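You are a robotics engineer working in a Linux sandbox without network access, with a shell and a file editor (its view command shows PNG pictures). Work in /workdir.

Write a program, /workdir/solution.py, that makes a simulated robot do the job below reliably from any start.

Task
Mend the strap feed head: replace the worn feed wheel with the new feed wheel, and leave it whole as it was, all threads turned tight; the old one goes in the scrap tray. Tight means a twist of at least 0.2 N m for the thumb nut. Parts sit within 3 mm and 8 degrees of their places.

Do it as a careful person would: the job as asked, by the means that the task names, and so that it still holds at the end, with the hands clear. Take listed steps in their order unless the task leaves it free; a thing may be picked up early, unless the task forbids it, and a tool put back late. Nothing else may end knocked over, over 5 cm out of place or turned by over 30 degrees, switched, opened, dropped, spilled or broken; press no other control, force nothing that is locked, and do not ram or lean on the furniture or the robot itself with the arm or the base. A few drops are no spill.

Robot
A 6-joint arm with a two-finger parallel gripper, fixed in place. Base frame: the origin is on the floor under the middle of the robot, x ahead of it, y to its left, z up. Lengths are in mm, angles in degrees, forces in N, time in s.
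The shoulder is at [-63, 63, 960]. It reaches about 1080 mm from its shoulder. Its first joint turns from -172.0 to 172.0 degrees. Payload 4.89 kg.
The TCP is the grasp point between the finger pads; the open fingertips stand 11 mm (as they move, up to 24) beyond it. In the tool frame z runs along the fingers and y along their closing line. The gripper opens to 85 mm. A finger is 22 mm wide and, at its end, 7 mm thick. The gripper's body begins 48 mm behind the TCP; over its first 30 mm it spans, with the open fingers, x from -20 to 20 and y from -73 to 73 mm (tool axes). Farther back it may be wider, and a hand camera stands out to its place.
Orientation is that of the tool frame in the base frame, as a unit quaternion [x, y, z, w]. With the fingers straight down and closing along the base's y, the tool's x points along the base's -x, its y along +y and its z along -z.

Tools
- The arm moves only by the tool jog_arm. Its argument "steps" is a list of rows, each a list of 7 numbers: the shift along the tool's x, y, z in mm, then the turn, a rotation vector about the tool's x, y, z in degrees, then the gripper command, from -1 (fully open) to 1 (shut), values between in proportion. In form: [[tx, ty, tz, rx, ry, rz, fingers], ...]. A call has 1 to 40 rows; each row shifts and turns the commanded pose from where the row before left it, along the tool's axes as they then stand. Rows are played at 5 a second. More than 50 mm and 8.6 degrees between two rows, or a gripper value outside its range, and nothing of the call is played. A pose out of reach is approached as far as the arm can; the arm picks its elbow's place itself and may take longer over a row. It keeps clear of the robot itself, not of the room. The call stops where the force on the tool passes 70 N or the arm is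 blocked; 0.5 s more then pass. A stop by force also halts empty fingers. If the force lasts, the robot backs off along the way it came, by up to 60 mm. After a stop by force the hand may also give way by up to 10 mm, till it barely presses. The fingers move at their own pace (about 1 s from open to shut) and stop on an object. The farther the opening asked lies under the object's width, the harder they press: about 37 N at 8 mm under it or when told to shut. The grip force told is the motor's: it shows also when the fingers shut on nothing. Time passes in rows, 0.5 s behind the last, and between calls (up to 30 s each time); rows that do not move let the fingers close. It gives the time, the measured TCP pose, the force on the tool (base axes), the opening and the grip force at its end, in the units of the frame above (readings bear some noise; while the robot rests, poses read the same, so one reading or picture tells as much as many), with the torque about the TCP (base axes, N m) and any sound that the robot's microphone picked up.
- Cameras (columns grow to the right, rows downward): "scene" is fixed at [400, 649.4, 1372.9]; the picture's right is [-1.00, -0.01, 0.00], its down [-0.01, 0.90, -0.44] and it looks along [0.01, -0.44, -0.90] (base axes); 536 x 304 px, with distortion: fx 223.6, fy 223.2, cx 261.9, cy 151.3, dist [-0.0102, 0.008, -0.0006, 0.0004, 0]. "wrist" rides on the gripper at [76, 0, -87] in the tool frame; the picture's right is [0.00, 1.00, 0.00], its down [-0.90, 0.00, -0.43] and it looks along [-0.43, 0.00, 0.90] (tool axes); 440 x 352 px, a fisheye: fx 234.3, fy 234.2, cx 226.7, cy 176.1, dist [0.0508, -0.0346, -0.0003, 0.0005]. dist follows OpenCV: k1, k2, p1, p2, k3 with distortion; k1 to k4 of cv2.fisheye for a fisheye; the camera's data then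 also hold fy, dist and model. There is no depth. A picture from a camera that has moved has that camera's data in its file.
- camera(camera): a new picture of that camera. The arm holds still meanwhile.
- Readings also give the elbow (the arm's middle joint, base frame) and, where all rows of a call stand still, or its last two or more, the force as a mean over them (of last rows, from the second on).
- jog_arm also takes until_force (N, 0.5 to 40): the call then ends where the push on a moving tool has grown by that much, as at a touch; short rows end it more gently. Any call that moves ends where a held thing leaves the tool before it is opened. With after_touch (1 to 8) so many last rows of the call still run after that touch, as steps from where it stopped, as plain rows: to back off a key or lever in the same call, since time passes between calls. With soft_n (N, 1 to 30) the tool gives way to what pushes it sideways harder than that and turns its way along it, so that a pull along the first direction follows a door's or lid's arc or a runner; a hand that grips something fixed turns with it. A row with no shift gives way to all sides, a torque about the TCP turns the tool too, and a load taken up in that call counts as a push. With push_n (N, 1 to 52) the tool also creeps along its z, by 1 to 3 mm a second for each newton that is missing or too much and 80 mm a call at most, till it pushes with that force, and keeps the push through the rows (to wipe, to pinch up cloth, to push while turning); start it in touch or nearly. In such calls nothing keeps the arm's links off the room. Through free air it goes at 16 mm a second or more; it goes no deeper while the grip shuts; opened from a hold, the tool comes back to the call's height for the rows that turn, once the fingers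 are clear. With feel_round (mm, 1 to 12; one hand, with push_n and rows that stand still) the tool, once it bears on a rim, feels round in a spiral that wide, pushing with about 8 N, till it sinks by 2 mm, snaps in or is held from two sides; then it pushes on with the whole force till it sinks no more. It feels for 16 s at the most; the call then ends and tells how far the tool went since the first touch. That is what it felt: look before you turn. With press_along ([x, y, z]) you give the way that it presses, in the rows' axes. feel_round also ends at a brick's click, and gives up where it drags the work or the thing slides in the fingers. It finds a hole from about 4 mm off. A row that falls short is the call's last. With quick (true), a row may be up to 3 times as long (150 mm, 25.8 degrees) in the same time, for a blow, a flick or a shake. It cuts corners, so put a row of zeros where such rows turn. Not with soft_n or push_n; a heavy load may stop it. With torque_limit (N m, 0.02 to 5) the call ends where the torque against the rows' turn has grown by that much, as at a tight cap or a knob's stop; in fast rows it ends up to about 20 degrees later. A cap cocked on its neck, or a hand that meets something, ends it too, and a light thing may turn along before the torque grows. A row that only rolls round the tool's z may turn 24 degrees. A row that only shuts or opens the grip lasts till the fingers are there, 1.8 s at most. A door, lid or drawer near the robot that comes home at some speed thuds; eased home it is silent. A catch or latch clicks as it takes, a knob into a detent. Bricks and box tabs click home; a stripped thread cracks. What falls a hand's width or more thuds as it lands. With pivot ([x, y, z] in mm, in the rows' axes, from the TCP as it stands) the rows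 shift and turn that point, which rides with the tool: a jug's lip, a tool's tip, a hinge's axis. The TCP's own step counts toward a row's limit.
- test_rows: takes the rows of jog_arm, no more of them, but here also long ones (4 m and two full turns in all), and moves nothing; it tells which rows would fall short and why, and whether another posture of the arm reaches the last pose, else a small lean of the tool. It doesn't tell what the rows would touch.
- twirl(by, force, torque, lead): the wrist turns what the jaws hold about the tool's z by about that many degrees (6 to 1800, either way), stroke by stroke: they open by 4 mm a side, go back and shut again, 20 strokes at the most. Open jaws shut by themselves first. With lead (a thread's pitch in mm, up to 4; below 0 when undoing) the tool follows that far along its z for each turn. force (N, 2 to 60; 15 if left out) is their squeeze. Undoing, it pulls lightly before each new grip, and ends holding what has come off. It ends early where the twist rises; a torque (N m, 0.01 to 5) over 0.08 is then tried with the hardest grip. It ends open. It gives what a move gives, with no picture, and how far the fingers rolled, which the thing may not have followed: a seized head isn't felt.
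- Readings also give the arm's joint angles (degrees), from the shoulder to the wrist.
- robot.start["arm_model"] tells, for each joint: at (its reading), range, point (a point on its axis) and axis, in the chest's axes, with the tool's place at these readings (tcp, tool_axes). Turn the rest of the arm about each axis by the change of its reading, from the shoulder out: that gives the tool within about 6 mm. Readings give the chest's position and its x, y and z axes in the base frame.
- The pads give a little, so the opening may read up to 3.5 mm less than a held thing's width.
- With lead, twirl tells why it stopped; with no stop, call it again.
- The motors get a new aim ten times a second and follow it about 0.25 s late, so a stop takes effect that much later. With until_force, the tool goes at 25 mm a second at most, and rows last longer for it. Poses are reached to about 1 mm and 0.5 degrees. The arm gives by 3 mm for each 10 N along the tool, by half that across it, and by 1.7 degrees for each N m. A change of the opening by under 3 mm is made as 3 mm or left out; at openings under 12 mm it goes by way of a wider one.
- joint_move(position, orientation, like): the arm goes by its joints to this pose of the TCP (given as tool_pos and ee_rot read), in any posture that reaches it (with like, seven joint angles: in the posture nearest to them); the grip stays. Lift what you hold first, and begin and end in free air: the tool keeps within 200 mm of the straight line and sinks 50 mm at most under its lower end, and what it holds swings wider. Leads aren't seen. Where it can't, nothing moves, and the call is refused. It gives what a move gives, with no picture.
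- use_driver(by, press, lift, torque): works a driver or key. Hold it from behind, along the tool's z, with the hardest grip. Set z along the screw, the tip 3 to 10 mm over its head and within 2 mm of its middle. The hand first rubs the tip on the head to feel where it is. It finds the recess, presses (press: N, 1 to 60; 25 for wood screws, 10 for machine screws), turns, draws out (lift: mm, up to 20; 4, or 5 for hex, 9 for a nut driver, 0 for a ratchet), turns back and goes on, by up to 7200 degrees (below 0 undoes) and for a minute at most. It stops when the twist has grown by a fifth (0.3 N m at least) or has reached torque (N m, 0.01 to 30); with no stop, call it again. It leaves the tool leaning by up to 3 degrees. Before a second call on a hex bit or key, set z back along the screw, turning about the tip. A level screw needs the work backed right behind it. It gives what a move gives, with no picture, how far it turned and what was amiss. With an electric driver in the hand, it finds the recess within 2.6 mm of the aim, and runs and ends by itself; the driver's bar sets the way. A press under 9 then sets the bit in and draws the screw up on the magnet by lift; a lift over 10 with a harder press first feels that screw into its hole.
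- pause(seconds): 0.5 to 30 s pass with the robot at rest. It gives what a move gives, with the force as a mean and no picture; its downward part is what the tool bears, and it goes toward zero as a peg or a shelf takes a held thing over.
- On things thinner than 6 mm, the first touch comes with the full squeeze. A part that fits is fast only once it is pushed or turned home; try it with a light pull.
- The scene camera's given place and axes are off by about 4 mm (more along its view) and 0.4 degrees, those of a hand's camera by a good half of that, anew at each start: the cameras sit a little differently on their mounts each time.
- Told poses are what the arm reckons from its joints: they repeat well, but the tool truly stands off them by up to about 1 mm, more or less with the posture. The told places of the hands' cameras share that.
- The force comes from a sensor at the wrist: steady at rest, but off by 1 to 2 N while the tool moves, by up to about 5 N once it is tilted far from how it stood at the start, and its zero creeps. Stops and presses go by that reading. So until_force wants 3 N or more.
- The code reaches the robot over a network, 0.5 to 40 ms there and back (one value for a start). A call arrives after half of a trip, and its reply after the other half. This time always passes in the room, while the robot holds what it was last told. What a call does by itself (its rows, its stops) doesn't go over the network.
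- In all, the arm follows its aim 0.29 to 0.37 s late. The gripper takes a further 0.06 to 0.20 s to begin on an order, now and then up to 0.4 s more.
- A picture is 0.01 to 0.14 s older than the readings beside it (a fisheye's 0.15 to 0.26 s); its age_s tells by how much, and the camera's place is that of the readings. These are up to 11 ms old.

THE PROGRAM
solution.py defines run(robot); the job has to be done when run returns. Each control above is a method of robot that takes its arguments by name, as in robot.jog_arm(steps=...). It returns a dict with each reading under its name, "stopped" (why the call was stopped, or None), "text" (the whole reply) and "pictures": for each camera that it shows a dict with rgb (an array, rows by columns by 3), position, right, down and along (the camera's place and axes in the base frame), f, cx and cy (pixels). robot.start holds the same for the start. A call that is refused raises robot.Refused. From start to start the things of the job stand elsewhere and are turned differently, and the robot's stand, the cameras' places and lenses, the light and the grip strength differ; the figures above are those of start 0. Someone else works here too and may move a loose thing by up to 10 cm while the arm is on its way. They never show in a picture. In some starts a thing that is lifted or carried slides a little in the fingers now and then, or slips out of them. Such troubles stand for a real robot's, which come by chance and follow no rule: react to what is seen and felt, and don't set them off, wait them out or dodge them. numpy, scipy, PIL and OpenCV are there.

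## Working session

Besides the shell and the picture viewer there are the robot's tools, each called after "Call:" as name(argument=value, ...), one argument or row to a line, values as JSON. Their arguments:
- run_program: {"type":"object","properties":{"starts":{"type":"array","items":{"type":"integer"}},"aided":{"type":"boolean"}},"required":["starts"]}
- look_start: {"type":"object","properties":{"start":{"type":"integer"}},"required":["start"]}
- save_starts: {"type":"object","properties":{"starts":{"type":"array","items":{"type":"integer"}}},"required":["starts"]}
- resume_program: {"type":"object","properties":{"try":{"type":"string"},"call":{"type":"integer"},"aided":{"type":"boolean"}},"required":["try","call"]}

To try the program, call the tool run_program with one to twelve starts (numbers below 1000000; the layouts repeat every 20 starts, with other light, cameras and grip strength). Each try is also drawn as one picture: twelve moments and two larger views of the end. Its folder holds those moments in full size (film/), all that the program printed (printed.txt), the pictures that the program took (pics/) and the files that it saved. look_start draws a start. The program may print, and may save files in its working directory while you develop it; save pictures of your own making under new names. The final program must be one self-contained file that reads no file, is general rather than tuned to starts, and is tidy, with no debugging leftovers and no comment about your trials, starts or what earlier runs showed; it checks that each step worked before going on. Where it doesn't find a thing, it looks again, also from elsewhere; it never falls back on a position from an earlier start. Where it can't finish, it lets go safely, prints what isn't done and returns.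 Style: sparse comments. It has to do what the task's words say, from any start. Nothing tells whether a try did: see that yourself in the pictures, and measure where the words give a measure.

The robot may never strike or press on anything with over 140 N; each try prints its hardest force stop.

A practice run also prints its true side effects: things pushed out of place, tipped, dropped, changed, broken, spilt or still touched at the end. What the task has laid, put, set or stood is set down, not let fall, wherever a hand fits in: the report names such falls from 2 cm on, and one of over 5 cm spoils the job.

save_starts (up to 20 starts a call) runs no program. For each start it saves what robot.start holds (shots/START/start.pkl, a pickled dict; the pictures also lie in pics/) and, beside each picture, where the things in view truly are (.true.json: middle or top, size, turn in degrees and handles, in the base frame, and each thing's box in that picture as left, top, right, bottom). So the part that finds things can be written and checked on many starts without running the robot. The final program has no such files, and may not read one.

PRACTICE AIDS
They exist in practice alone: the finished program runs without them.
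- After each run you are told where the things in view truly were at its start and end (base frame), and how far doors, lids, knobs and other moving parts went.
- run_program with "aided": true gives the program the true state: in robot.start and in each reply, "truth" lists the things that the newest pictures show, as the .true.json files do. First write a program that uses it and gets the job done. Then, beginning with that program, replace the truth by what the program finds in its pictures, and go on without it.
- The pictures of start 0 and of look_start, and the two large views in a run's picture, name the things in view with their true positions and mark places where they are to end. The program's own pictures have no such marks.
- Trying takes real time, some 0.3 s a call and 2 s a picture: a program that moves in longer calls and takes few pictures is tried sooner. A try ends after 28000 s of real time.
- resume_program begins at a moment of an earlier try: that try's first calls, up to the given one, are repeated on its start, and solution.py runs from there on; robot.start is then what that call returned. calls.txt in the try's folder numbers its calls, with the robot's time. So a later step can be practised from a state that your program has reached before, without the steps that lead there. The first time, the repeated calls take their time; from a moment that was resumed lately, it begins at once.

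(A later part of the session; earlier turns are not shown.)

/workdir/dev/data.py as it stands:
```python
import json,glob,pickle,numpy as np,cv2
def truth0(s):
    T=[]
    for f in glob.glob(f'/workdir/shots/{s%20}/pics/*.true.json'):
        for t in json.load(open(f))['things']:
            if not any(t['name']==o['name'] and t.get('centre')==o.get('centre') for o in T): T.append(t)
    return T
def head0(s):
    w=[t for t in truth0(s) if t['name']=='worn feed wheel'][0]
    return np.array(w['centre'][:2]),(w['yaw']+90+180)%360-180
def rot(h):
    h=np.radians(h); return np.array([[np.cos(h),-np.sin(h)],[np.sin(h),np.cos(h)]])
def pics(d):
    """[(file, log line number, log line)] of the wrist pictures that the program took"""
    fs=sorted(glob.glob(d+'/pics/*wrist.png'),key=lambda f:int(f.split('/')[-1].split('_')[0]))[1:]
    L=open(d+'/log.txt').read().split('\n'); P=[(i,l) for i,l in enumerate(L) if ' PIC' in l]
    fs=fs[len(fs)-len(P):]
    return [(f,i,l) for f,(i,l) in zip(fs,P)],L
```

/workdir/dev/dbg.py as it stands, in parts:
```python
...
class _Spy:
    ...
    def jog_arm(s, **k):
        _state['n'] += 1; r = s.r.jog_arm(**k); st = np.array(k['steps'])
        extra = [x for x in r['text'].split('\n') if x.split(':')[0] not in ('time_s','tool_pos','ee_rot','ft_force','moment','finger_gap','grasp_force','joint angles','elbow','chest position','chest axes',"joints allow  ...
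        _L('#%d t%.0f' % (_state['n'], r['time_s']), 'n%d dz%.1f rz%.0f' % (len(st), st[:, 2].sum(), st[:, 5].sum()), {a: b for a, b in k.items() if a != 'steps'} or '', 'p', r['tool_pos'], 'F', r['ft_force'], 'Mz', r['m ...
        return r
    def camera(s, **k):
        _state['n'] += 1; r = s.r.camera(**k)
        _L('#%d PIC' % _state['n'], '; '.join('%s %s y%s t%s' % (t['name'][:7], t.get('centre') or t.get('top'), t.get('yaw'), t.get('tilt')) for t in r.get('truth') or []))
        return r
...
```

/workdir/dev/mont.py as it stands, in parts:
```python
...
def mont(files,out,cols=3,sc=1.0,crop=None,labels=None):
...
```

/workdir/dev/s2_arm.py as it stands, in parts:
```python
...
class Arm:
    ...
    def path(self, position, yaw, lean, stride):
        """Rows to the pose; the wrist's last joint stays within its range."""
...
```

View /workdir/dev/a.png

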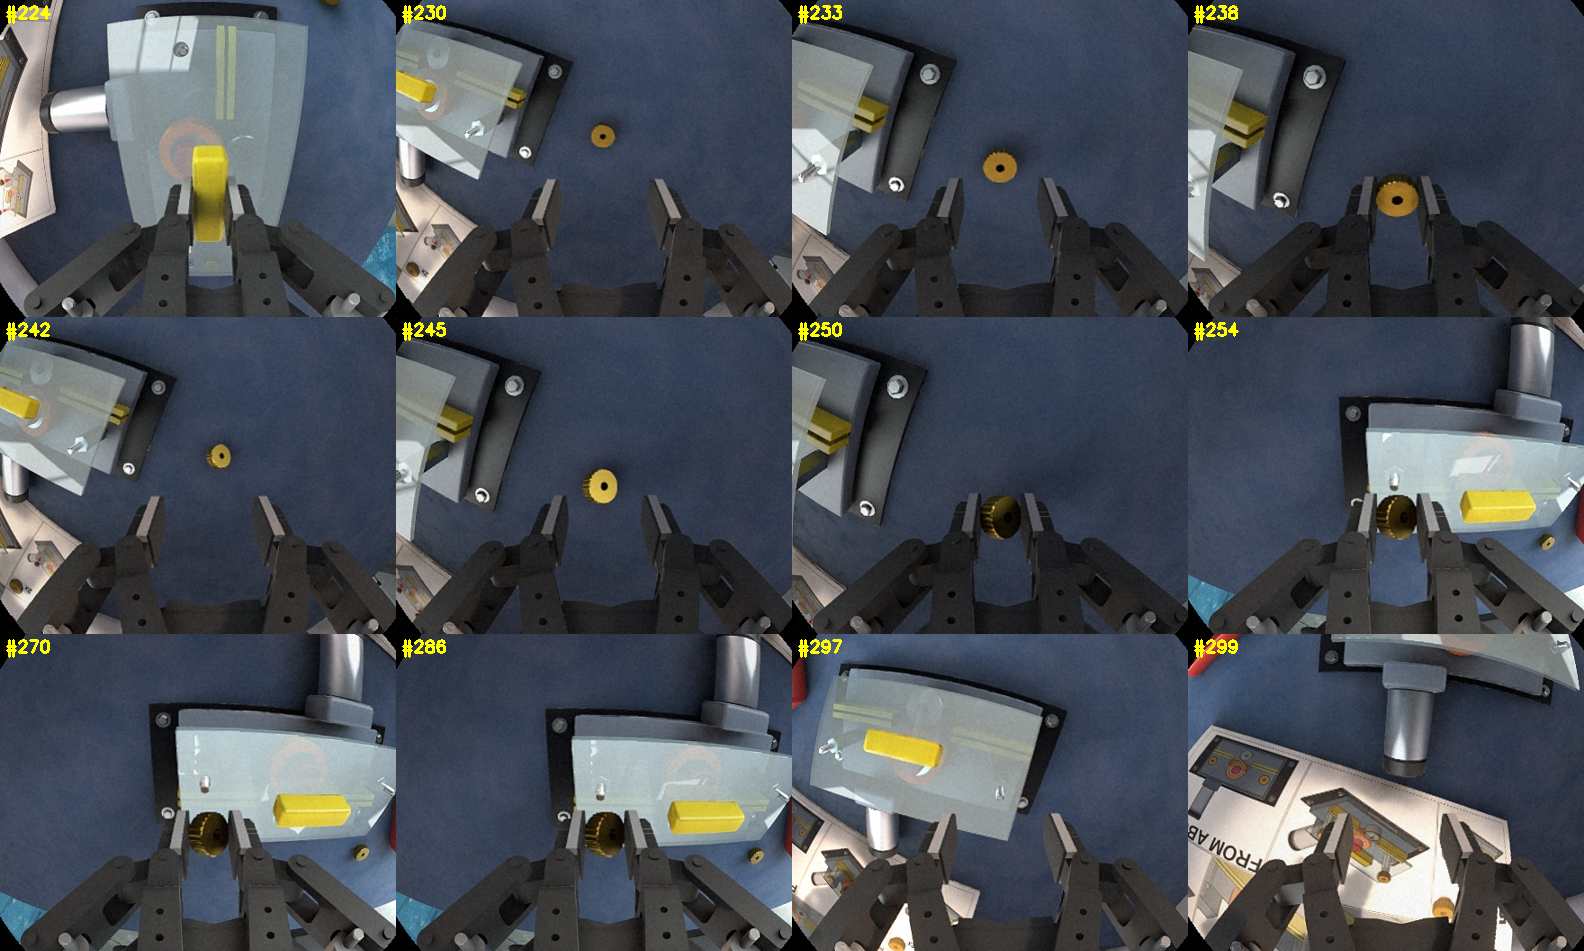

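```bash
cd /workdir; grep -n -B7 -A30 '> tighten' runs/015_start20/log.txt | grep -v shut_on | sed 's/  */ /g' | cut -c1-150 | head -40; grep -n -B12 -A12 '> lift_off <guard' runs/015_start20/log.txt | sed 's/  */ /g'| cut -c1-200;  grep -n 'PIC' runs/015_start20/log.txt | sed -n '10,13p' | cut -c1-400
```

```text
567- #262 t478 n1 dz0.0 rz0 p [629.0, 431.7, 836.4] F [0.3, -0.2, 0.4] Mz 0.0 gap 35.5 0 j 165 
568- #263 t482 n16 dz-0.4 rz-330 p [629.0, 431.7, 836.3] F [0.3, -0.2, 0.4] Mz 0.0 gap 35.5 0 j -165 
570- #264 t484 n1 dz0.0 rz0 p [629.0, 431.7, 836.4] F [-0.2, -0.2, 0.7] Mz 0.0 gap 25.6 44 j -165 
572- < regrip_nut 0.0 hold [ 0. 0. -28.5 -191.31] at [629. 431.7 807.9 0.05]
573- #265 t485 n14 dz0.9 rz330 {'torque_limit': 0.12} p [629.0, 431.9, 836.4] F [1.7, -0.3, 0.4] Mz -0.07 gap 25.3 44 j -134 stopped in row 4: the tor
574: > tighten <thumb nut [629. 431.86 809. 0.07]> 809.4108333333335
575- > regrip_nut <thumb nut [629. 431.86 809. 0.07]> 809.4108333333335 0
576- #266 t486 n1 dz0.0 rz0 p [629.0, 431.9, 836.4] F [0.0, -0.2, 0.6] Mz 0.0 gap 35.2 0 j -135 
577- #267 t488 n8 dz-1.6 rz133 p [629.0, 432.1, 837.7] F [0.1, 0.0, 0.1] Mz 0.0 gap 35.2 0 j -2 
579- #268 t490 n1 dz0.0 rz0 p [629.1, 431.9, 837.8] F [0.4, -0.6, 0.5] Mz -0.02 gap 25.9 44 j -2 
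581- < regrip_nut 0.0 hold [ 0. 0. -28.5 -27.25] at [629.1 431.9 809.3 0.99]
582- #269 t491 n2 dz0.0 rz2 p [629.1, 431.9, 837.8] F [0.5, -0.1, 0.3] Mz 0.07 gap 25.9 44 j 0 
583- #270 t492 n2 dz0.0 rz2 p [629.1, 431.9, 837.8] F [0.2, 0.3, 0.6] Mz 0.09 gap 25.9 44 j 2 
584- #271 t493 n2 dz0.0 rz2 p [629.1, 432.0, 837.8] F [0.0, -0.3, 0.2] Mz 0.1 gap 25.9 44 j 4 
585- #272 t494 n2 dz0.0 rz2 p [629.0, 432.0, 837.8] F [-0.3, -1.0, 1.2] Mz 0.06 gap 25.9 44 j 6 
586- #273 t495 n2 dz0.0 rz2 p [629.0, 432.0, 837.7] F [0.8, 0.8, 0.2] Mz 0.14 gap 25.9 44 j 8 
587- #274 t496 n2 dz0.0 rz2 p [629.0, 432.0, 837.7] F [-0.2, -0.3, 0.6] Mz 0.09 gap 25.9 44 j 10 
588- #275 t497 n2 dz0.0 rz2 p [629.0, 432.0, 837.7] F [1.2, 1.3, 0.5] Mz 0.2 gap 25.9 44 j 12 
589- #276 t498 n2 dz0.0 rz2 p [629.0, 432.0, 837.7] F [-0.2, -1.5, 1.7] Mz 0.18 gap 25.9 43 j 14 
590- #277 t499 n2 dz0.0 rz2 p [629.0, 432.0, 837.6] F [0.4, 1.3, 0.3] Mz 0.25 gap 25.9 44 j 16 
591- #278 t500 n2 dz0.0 rz2 p [629.0, 432.0, 837.6] F [0.3, 0.2, 0.2] Mz 0.26 gap 25.9 44 j 18 
592- #279 t502 n2 dz0.0 rz2 p [629.0, 432.0, 837.6] F [0.4, 0.1, 0.0] Mz 0.23 gap 25.9 43 j 20 
593- #280 t503 n2 dz0.0 rz2 p [629.0, 432.0, 837.6] F [0.0, 0.7, -0.1] Mz 0.2 gap 25.9 44 j 22 
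594- #281 t505 n2 dz0.0 rz2 p [628.9, 432.0, 837.6] F [0.3, 0.4, 0.1] Mz 0.05 gap 25.9 44 j 24 
595- #282 t506 n2 dz0.0 rz2 p [628.9, 432.0, 837.7] F [0.2, -1.2, 0.2] Mz 0.14 gap 25.6 44 j 26 
596- #283 t507 n2 dz0.0 rz2 p [629.0, 432.0, 837.7] F [-0.6, -0.3, 0.3] Mz 0.11 gap 25.6 44 j 28 
597- #284 t508 n2 dz0.0 rz2 p [629.0, 432.0, 837.8] F [0.1, 0.1, 0.0] Mz -0.02 gap 25.6 44 j 30 
598- #285 t509 n2 dz0.0 rz2 p [629.0, 432.0, 837.8] F [0.5, 0.4, 0.3] Mz 0.12 gap 25.3 43 j 32 
599- #286 t510 n2 dz0.0 rz2 p [629.1, 432.0, 837.9] F [0.8, 0.6, 0.4] Mz 0.22 gap 25.3 44 j 34 
600- #287 t511 n2 dz0.0 rz2 p [629.1, 432.0, 837.9] F [0.6, -0.1, 0.2] Mz 0.27 gap 25.3 44 j 36 
601- #288 t512 n2 dz0.0 rz2 p [629.1, 432.0, 837.9] F [0.5, 0.1, 0.0] Mz 0.32 gap 25.3 44 j 38 
602- < tighten True hold [ 0. 0. -28.5 -27.25] at [629.1 432. 809.4 -38.61]
603- > leave_mounted [629. 431.86 809. 0.07] 12
604- #289 t514 n1 dz0.0 rz0 p [629.1, 432.0, 837.9] F [0.1, 0.1, 0.3] Mz -0.01 gap 38.4 0 j 38 
--
705- #336 t604 n1 dz0.0 rz0 p [629.0, 267.1, 835.7] F [0.2, 0.3, -0.1] Mz -0.01 gap 34.7 0 j 165 
706- #337 t608 n16 dz-0.3 rz-330 p [629.4, 267.6, 836.4] F [0.3, 0.0, 0.3] Mz -0.01 gap 34.7 0 j -165 
708- #338 t610 n1 dz0.0 rz0 p [629.4, 267.9, 836.6] F [0.0, 1.2, 0.8] Mz 0.0 gap 25.9 44 j -165 
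710- < regrip_nut -0.01 hold [ 0. 0. -28.5 -177.87] at [629.4 267.9 808.1 0.18]
711- #339 t611 n14 dz0.9 rz330 {'torque_limit': 0.12} p [629.3, 267.8, 836.5] F [-0.9, 0.3, 0.4] Mz -0.08 gap 25.3 44 j -130 stopped in row 4: the tor
222- > set_down [627.94 168.77 740. 0.07] 3.4786268801201423
223- #106 t214 n2 dz-20.3 rz0 p [629.3, 267.7, 881.7] F [0.2, -0.5, -0.2] Mz 0.0 gap 25.9 44 j -165 
224- #107 t217 n12 dz0.4 rz175 p [629.1, 168.3, 881.3] F [-0.4, 0.6, -0.2] Mz 0.01 gap 25.9 44 j 0 
225- #108 t218 n4 dz69.8 rz0 p [628.7, 168.5, 811.2] F [-0.3, 0.1, 0.2] Mz 0.0 gap 25.9 44 j 0 
226- #109 t221 n10 dz36.2 rz0 {'until_force': 6} p [629.1, 168.5, 775.5] F [-0.3, 0.1, 0.0] Mz 0.02 gap 25.9 44 j 0 
227- #110 t223 n12 dz14.0 rz0 {'until_force': 4} p [629.4, 168.5, 769.8] F [-0.2, -0.2, 0.4] Mz 0.02 gap 25.9 44 j 0 stopped in row 8: the force on the tool changed by as much as was aske 
228- #111 t224 n1 dz0.0 rz0 p [629.4, 168.5, 769.8] F [-0.1, 0.0, 0.6] Mz 0.01 gap 41.6 0 j 0 
229- #112 t226 n4 dz-110.3 rz-0 p [628.9, 168.5, 880.4] F [0.0, 0.0, -0.1] Mz -0.01 gap 41.6 0 j 0 
230- < set_down True hold None at None
231- < park None hold None at None
232- < with_part None hold None at None
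233- > with_part <guard [615.1 349.84 804. 0.07]> <f> <f>
234: > lift_off <guard [615.1 349.84 804. 0.07]> 90.06604185909629 38 20
235- > grip_mounted <guard [615.1 349.84 804. 0.07]> [615.1 349.84 804. 0.07] 90.06604185909629 38
236- #113 t228 n9 dz0.1 rz-87 p [614.4, 350.1, 880.3] F [0.1, -0.1, 0.2] Mz 0.01 gap 37.6 0 j -70 
237- #114 t229 n2 dz20.1 rz0 p [614.6, 349.1, 860.2] F [0.2, 0.4, 0.2] Mz 0.02 gap 37.6 0 j -70 
238- #115 t230 n2 dz0.1 rz0 p [614.4, 350.0, 860.3] F [0.2, 0.3, 0.5] Mz 0.03 gap 37.6 0 j -70 
239- #116 t233 n7 dz24.1 rz-0 {'until_force': 8} p [614.3, 350.1, 836.6] F [-0.3, 0.0, 0.4] Mz 0.02 gap 37.6 0 j -70 
240- > shut_on <guard [615.1 349.84 804. 0.07]>
241- #117 t234 n1 dz0.0 rz0 p [614.2, 350.2, 836.7] F [-0.4, 0.2, 0.2] Mz 0.03 gap 17.9 43 j -70 
242- < shut_on True hold [ 0. 0. -32. -90.] at [614.2 350.2 804.7 0.16]
243- < grip_mounted None hold [ 0. 0. -32. -90.] at [614.2 350.2 804.7 0.16]
244- #118 t238 n14 dz-40.0 rz-0 {'until_force': 20} p [614.4, 349.8, 876.9] F [-0.1, -0.2, -1.3] Mz -0.01 gap 17.9 44 j -70 
245- > look_at_held
246- #119 PIC feed wh [636.0, 614.0, 750.0] y87.0 t0; guard [615.0, 350.0, 857.0] y-90.0 t1; shaft c [629.0, 350.0, 791.0] y-90.0 t0; thumb n [564.0, 545.0, 748.0] y-97.0 t0; thumb n [629.0, 169.0, 74
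115:    #58 PIC feed wh [636.0, 614.0, 750.0] y87.0 t0; guard [615.0, 350.0, 816.0] y-90.0 t0; shaft c [629.0, 350.0, 791.0] y-90.0 t0; thumb n [629.0, 432.0, 839.0] y58.0 t0; thumb n [629.0, 268.0, 817.0] y-90.0 t0; worn fe [629.0, 350.0, 773.0] y-90.0 t0; scrap t [498.0, 118.0, 744.0] y-100.0 tNone; leaflet [889.0, 234.0, 873.0] y-101.0 t0; scrap t [498.0, 118.0, 757.0] y-100.0 t0
216:    #105 PIC feed wh [636.0, 614.0, 750.0] y87.0 t0; guard [615.0, 350.0, 816.0] y-90.0 t0; shaft c [629.0, 350.0, 791.0] y-90.0 t0; thumb n [564.0, 545.0, 748.0] y-97.0 t0; thumb n [629.0, 268.0, 839.0] y59.0 t0; worn fe [629.0, 350.0, 773.0] y-90.0 t0; scrap t [498.0, 118.0, 744.0] y-100.0 tNone; scrap t [498.0, 118.0, 757.0] y-100.0 t0; leaflet [889.0, 234.0, 873.0] y-101.0 t0
246:    #119 PIC feed wh [636.0, 614.0, 750.0] y87.0 t0; guard [615.0, 350.0, 857.0] y-90.0 t1; shaft c [629.0, 350.0, 791.0] y-90.0 t0; thumb n [564.0, 545.0, 748.0] y-97.0 t0; thumb n [629.0, 169.0, 748.0] y-116.0 t0; worn fe [629.0, 350.0, 773.0] y-90.0 t0; scrap t [498.0, 118.0, 744.0] y-100.0 tNone; scrap t [498.0, 118.0, 757.0] y-100.0 t0; leaflet [889.0, 234.0, 873.0] y-101.0 t0
276:    #133 PIC feed wh [636.0, 614.0, 750.0] y87.0 t0; guard [462.0, 346.0, 752.0] y-90.0 t0; shaft c [629.0, 350.0, 831.0] y-90.0 t0; thumb n [564.0, 545.0, 748.0] y-97.0 t0; thumb n [629.0, 169.0, 748.0] y-116.0 t0; worn fe [629.0, 350.0, 773.0] y-90.0 t0; scrap t [498.0, 118.0, 744.0] y-100.0 tNone; leaflet [889.0, 234.0, 873.0] y-101.0 t0; scrap t [498.0, 118.0, 757.0] y-100.0 t0
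```

```bash
cd /workdir; sed -n '258,268p' runs/015_start20/calls.txt | cut -c1-160; cat > solution.py <<'E'
import numpy as np
def nut(robot):
    r=robot.camera(camera='wrist')
    return [(t['centre'],t['yaw']) for t in r['truth'] if t['name']=='thumb nut' and t['centre'][2]>800]
def show(r): return 'Mz %.2f F %s gap %.1f g%.0f j %.1f z %.1f'%(r['moment'][2],r['ft_force'],r['finger_gap'],r['grasp_force'],r['joint angles'][-1],r['tool_pos'][2])
def run(robot):
    print(show(robot.start),nut(robot))
    r=robot.twirl(by=720,force=20,torque=0.3,lead=1.0)
    print([l for l in r['text'].split('\n') if not l.startswith(('truth','chest','elbow','ee_rot','joint'))]); print(nut(robot))
    r=robot.twirl(by=90,force=20,torque=0.3,lead=1.0)
    print([l for l in r['text'].split('\n') if not l.startswith(('truth','chest','elbow','ee_rot','joint'))]); print(nut(robot))
    r=robot.jog_arm(steps=[[0,0,0,0,0,0,1]]); print(show(r))
    for i in range(12):
        r=robot.jog_arm(steps=[[0,0,0,0,0,1.5,1]]+[[0,0,0,0,0,0,1]]*2); print(show(r),nut(robot)[0][1])
    for i in range(16):
        r=robot.jog_arm(steps=[[0,0,0,0,0,-1.5,1]]+[[0,0,0,0,0,0,1]]*2); print(show(r),nut(robot)[0][1])
E
```

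```text
258 468.5 s jog_arm
259 472.4 s jog_arm
260 473.6 s jog_arm
261 477.1 s jog_arm
262 478.4 s jog_arm
263 482.3 s jog_arm
264 483.5 s jog_arm
265 484.7 s jog_arm
266 485.9 s jog_arm
267 488.2 s jog_arm
268 489.7 s jog_arm
```

Call:
resume_program(
  try="015_start20",
  call=263,
  aided=true,
)

```text
start 20: the program ran to its end; ended at 548 s after 62 calls; force stops 0; side effects: feed nut0 is still touched; picture: runs/016_start20/film.png
truly, at the start (base frame, mm): feed wheel middle [636.0, 614.0, 750.0], turned 87.0 degrees; guard middle [615.0, 350.0, 816.0], turned -90.0 degrees; thumb nut middle [629.0, 432.0, 817.0], turned -90.0 degrees; thumb nut middle [629.0, 268.0, 817.0], turned -90.0 degrees; worn feed wheel middle [629.0, 350.0, 773.0], turned -90.0 degrees; scrap tray top [498.0, 118.0, 744.0], turned -100.0 degrees
truly, at the end (base frame, mm): feed wheel middle [629.0, 350.0, 773.0], turned 30.0 degrees; guard middle [616.0, 350.0, 816.0], turned -90.0 degrees; shaft cap middle [629.0, 350.0, 791.0], turned -89.0 degrees; thumb nut middle [629.0, 432.0, 817.0], turned 38.0 degrees; thumb nut middle [629.0, 169.0, 748.0], turned -116.0 degrees; worn feed wheel middle [500.0, 117.0, 754.0], turned -100.0 degrees; scrap tray top [498.0, 118.0, 744.0], turned -100.0 degrees; leaflet middle [889.0, 234.0, 873.0], turned -101.0 degrees; scrap tray middle [498.0, 118.0, 757.0], turned -100.0 degrees
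 -165.0 z 836.6 [([629.0, 432.0, 817.0], 78.0)]
['time_s: 497.2', 'tool_pos: [628.9, 432.1, 836.7]', 'ft_force: [0.2, -0.1, 0.1]', 'mean force: [0.27, 0.14, 0.03]', 'moment: [0.02, 0.03, 0.02]', 'finger_gap: 39.2', 'grasp_force: 0.0', 'fingers rolled: 50.0', 'strokes: 2', 'stopped: the twist at the wrist rose to the torque asked for']
[([629.0, 432.0, 817.0], 39.0)]
['time_s: 509.9', 'tool_pos: [629.0, 432.1, 836.7]', 'ft_force: [0.2, 0.1, -0.1]', 'mean force: [0.14, 0.05, -0.06]', 'moment: [-0.01, 0.03, 0.01]', 'finger_gap: 38.4', 'grasp_force: 0.1', 'fingers rolled: 0.0', 'strokes: 2', 'stopped: the twist at the wrist rose to the torque asked for']
[([629.0, 432.0, 817.0], 34.0)]
Mz -0.05 F [-1.3, -1.5, 1.9] gap 25.3 g44 j -144.2 z 836.7
Mz 0.23 F [0.5, 0.2, -0.2] gap 25.3 g44 j -143.1 z 836.7 34.0
Mz 0.23 F [0.2, 0.1, 0.1] gap 25.3 g44 j -141.9 z 836.7 34.0
Mz 0.28 F [-0.9, -0.9, 1.3] gap 25.3 g44 j -140.3 z 836.7 33.0
Mz 0.33 F [-0.8, 0.0, 0.1] gap 25.3 g44 j -138.8 z 836.7 33.0
Mz 0.36 F [0.3, 0.4, 0.4] gap 25.3 g43 j -137.5 z 836.7 32.0
Mz 0.39 F [1.7, 0.5, 0.2] gap 25.3 g44 j -136.0 z 836.7 31.0
Mz 0.33 F [0.6, 0.0, 0.2] gap 25.6 g44 j -134.5 z 836.7 30.0
Mz 0.40 F [0.1, 0.4, 0.3] gap 25.6 g44 j -133.1 z 836.7 29.0
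Mz 0.38 F [-1.2, -0.7, 1.5] gap 25.6 g44 j -131.7 z 836.7 28.0
Mz 0.35 F [-1.4, -0.7, 1.4] gap 25.6 g44 j -130.1 z 836.6 27.0
Mz 0.27 F [-1.5, -0.7, 1.0] gap 25.6 g44 j -128.5 z 836.6 27.0
Mz 0.29 F [0.1, 0.4, 0.5] gap 25.6 g44 j -127.0 z 836.6 27.0
Mz -0.07 F [1.0, 0.2, 0.2] gap 25.6 g44 j -127.7 z 836.6 27.0
Mz -0.05 F [1.2, 0.5, 0.3] gap 25.6 g43 j -129.2 z 836.6 27.0
Mz 0.01 F [-0.2, -0.6, 1.2] gap 25.6 g43 j -130.8 z 836.6 27.0
Mz 0.02 F [-0.3, -0.3, 0.6] gap 25.3 g44 j -132.3 z 836.6 27.0
Mz -0.05 F [-0.1, 0.0, 0.7] gap 25.3 g44 j -133.8 z 836.6 27.0
Mz -0.17 F [-0.7, -0.6, 1.1] gap 25.3 g44 j -135.0 z 836.6 27.0
Mz -0.29 F [-1.7, -0.8, 1.8] gap 25.3 g44 j -136.3 z 836.6 28.0
Mz -0.22 F [0.5, 1.0, -0.1] gap 25.3 g44 j -138.0 z 836.5 28.0
Mz -0.36 F [-0.2, -0.4, 0.7] gap 25.3 g44 j -139.3 z 836.5 28.0
Mz -0.21 F [0.8, 0.3, 0.5] gap 25.3 g44 j -141.0 z 836.5 30.0
Mz -0.29 F [0.3, -0.8, 0.8] gap 25.3 g44 j -142.2 z 836.5 31.0
Mz -0.25 F [0.7, -1.0, 0.5] gap 25.3 g43 j -143.8 z 836.5 32.0
Mz -0.28 F [-0.9, 0.1, 0.8] gap 25.3 g43 j -145.5 z 836.5 34.0
Mz -0.16 F [0.9, 0.0, 0.5] gap 25.6 g44 j -146.8 z 836.5 35.0
Mz -0.21 F [-0.7, 0.9, 0.2] gap 25.6 g43 j -148.5 z 836.5 36.0
Mz -0.22 F [-0.8, -0.6, 0.7] gap 25.6 g44 j -149.8 z 836.5 38.0
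```

```bash
cd /workdir; python3 - <<'E'
import sys; sys.path.insert(0,'dev')
from data import *; from mont import mont
np.set_printoptions(suppress=True,precision=0)
for s in range(20):
    c,h=head0(s); o=[]
    for t in truth0(s):
        if t['name'] in('leaflet','feed wheel','scrap tray') and t.get('centre'):
            o.append('%s %s y%d'%(t['name'][:5],rot(-h)@(np.array(t['centre'][:2])-c),(t['yaw']-h+180)%360-180)+(str(t.get('size')) if s==0 else ''))
    print(s,c,round(h),sorted(o))
print([ (t['name'],t.get('size')) for t in truth0(0)])
P,L=pics('runs/015_start29'); ims=[]
for p in P:
    n=int(p[2].split()[0][1:])
    if n in (238,245,250,286): ims.append(cv2.imread(p[0])[140:260,170:290])
P,L=pics('runs/015_start33')
for p in P[-3:]: ims.append(cv2.imread(p[0])[130:290,150:310])
P,L=pics('runs/015_start20')
for p in P:
    n=int(p[2].split()[0][1:])
    if n==133: ims.append(cv2.imread(p[0])[140:260,170:290])
mont([cv2.resize(i,(360,360),interpolation=cv2.INTER_CUBIC) for i in ims],'dev/a.png',4,1)
E
```

```text
0 [629. 350.] 0 ['feed  [  7. 264.] y87[56.0, 56.0, 20.0]']
1 [629. 350.] 0 ['feed  [-11. 304.] y-19', 'scrap [ -59. -269.] y-85']
2 [ 657. -374.] -45 ['feed  [-87. 216.] y-37', 'scrap [-134. -206.] y-55']
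3 [629. 150.] 0 ['feed  [-171.  201.] y122', 'leafl [303. -39.] y-101', 'scrap [   7. -255.] y-81']
4 [629. 150.] 0 ['feed  [ 89. 309.] y-155']
5 [ 622. -338.] -45 ['feed  [ 69. 202.] y133', 'scrap [ -29. -302.] y-106']
6 [ 692. -409.] -45 ['feed  [-59. 307.] y-110', 'scrap [ -97. -251.] y-70']
7 [ 657. -374.] -45 ['feed  [-223.  240.] y-2', 'scrap [-126. -267.] y-81']
8 [629. 300.] 0 ['feed  [-205.   65.] y-36', 'scrap [ -41. -310.] y-120']
9 [ 300. -629.] -90 ['feed  [-157.  353.] y-121']
10 [629. 250.] 0 ['feed  [ 18. 265.] y153']
11 [ 350. -629.] -90 ['feed  [120. 342.] y-76', 'scrap [  42. -289.] y-96']
12 [629. 250.] 0 ['feed  [ 59. 177.] y105', 'scrap [ -27. -306.] y-88']
13 [ 622. -409.] -45 ['feed  [ 39. 200.] y31', 'leafl [ 263. -106.] y-94', 'scrap [  13. -279.] y-114']
14 [ 657. -374.] -45 ['feed  [-34. 212.] y-52', 'scrap [-140. -232.] y-76']
15 [629. 250.] 0 ['feed  [ -6. 191.] y114', 'scrap [   1. -275.] y-60']
16 [629. 150.] 0 ['feed  [-81. 210.] y91', 'scrap [  13. -317.] y-85']
17 [629. 200.] 0 ['feed  [-209.   42.] y51']
18 [629. 300.] 0 ['feed  [-135.  163.] y-78', 'scrap [ -63. -305.] y-100']
19 [ 763. -338.] -45 ['feed  [ 95. 183.] y19', 'scrap [ -16. -287.] y-102']
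[('feed wheel', [56.0, 56.0, 20.0]), ('guard', [200.0, 108.0, 25.0]), ('shaft cap', [26.0, 26.0, 16.0]), ('thumb nut', [26.0, 26.0, 16.0]), ('thumb nut', [26.0, 26.0, 16.0]), ('worn feed wheel', [56.0, 56.0, 20.0]), ('scrap tray', [144.0, 114.0])]
```

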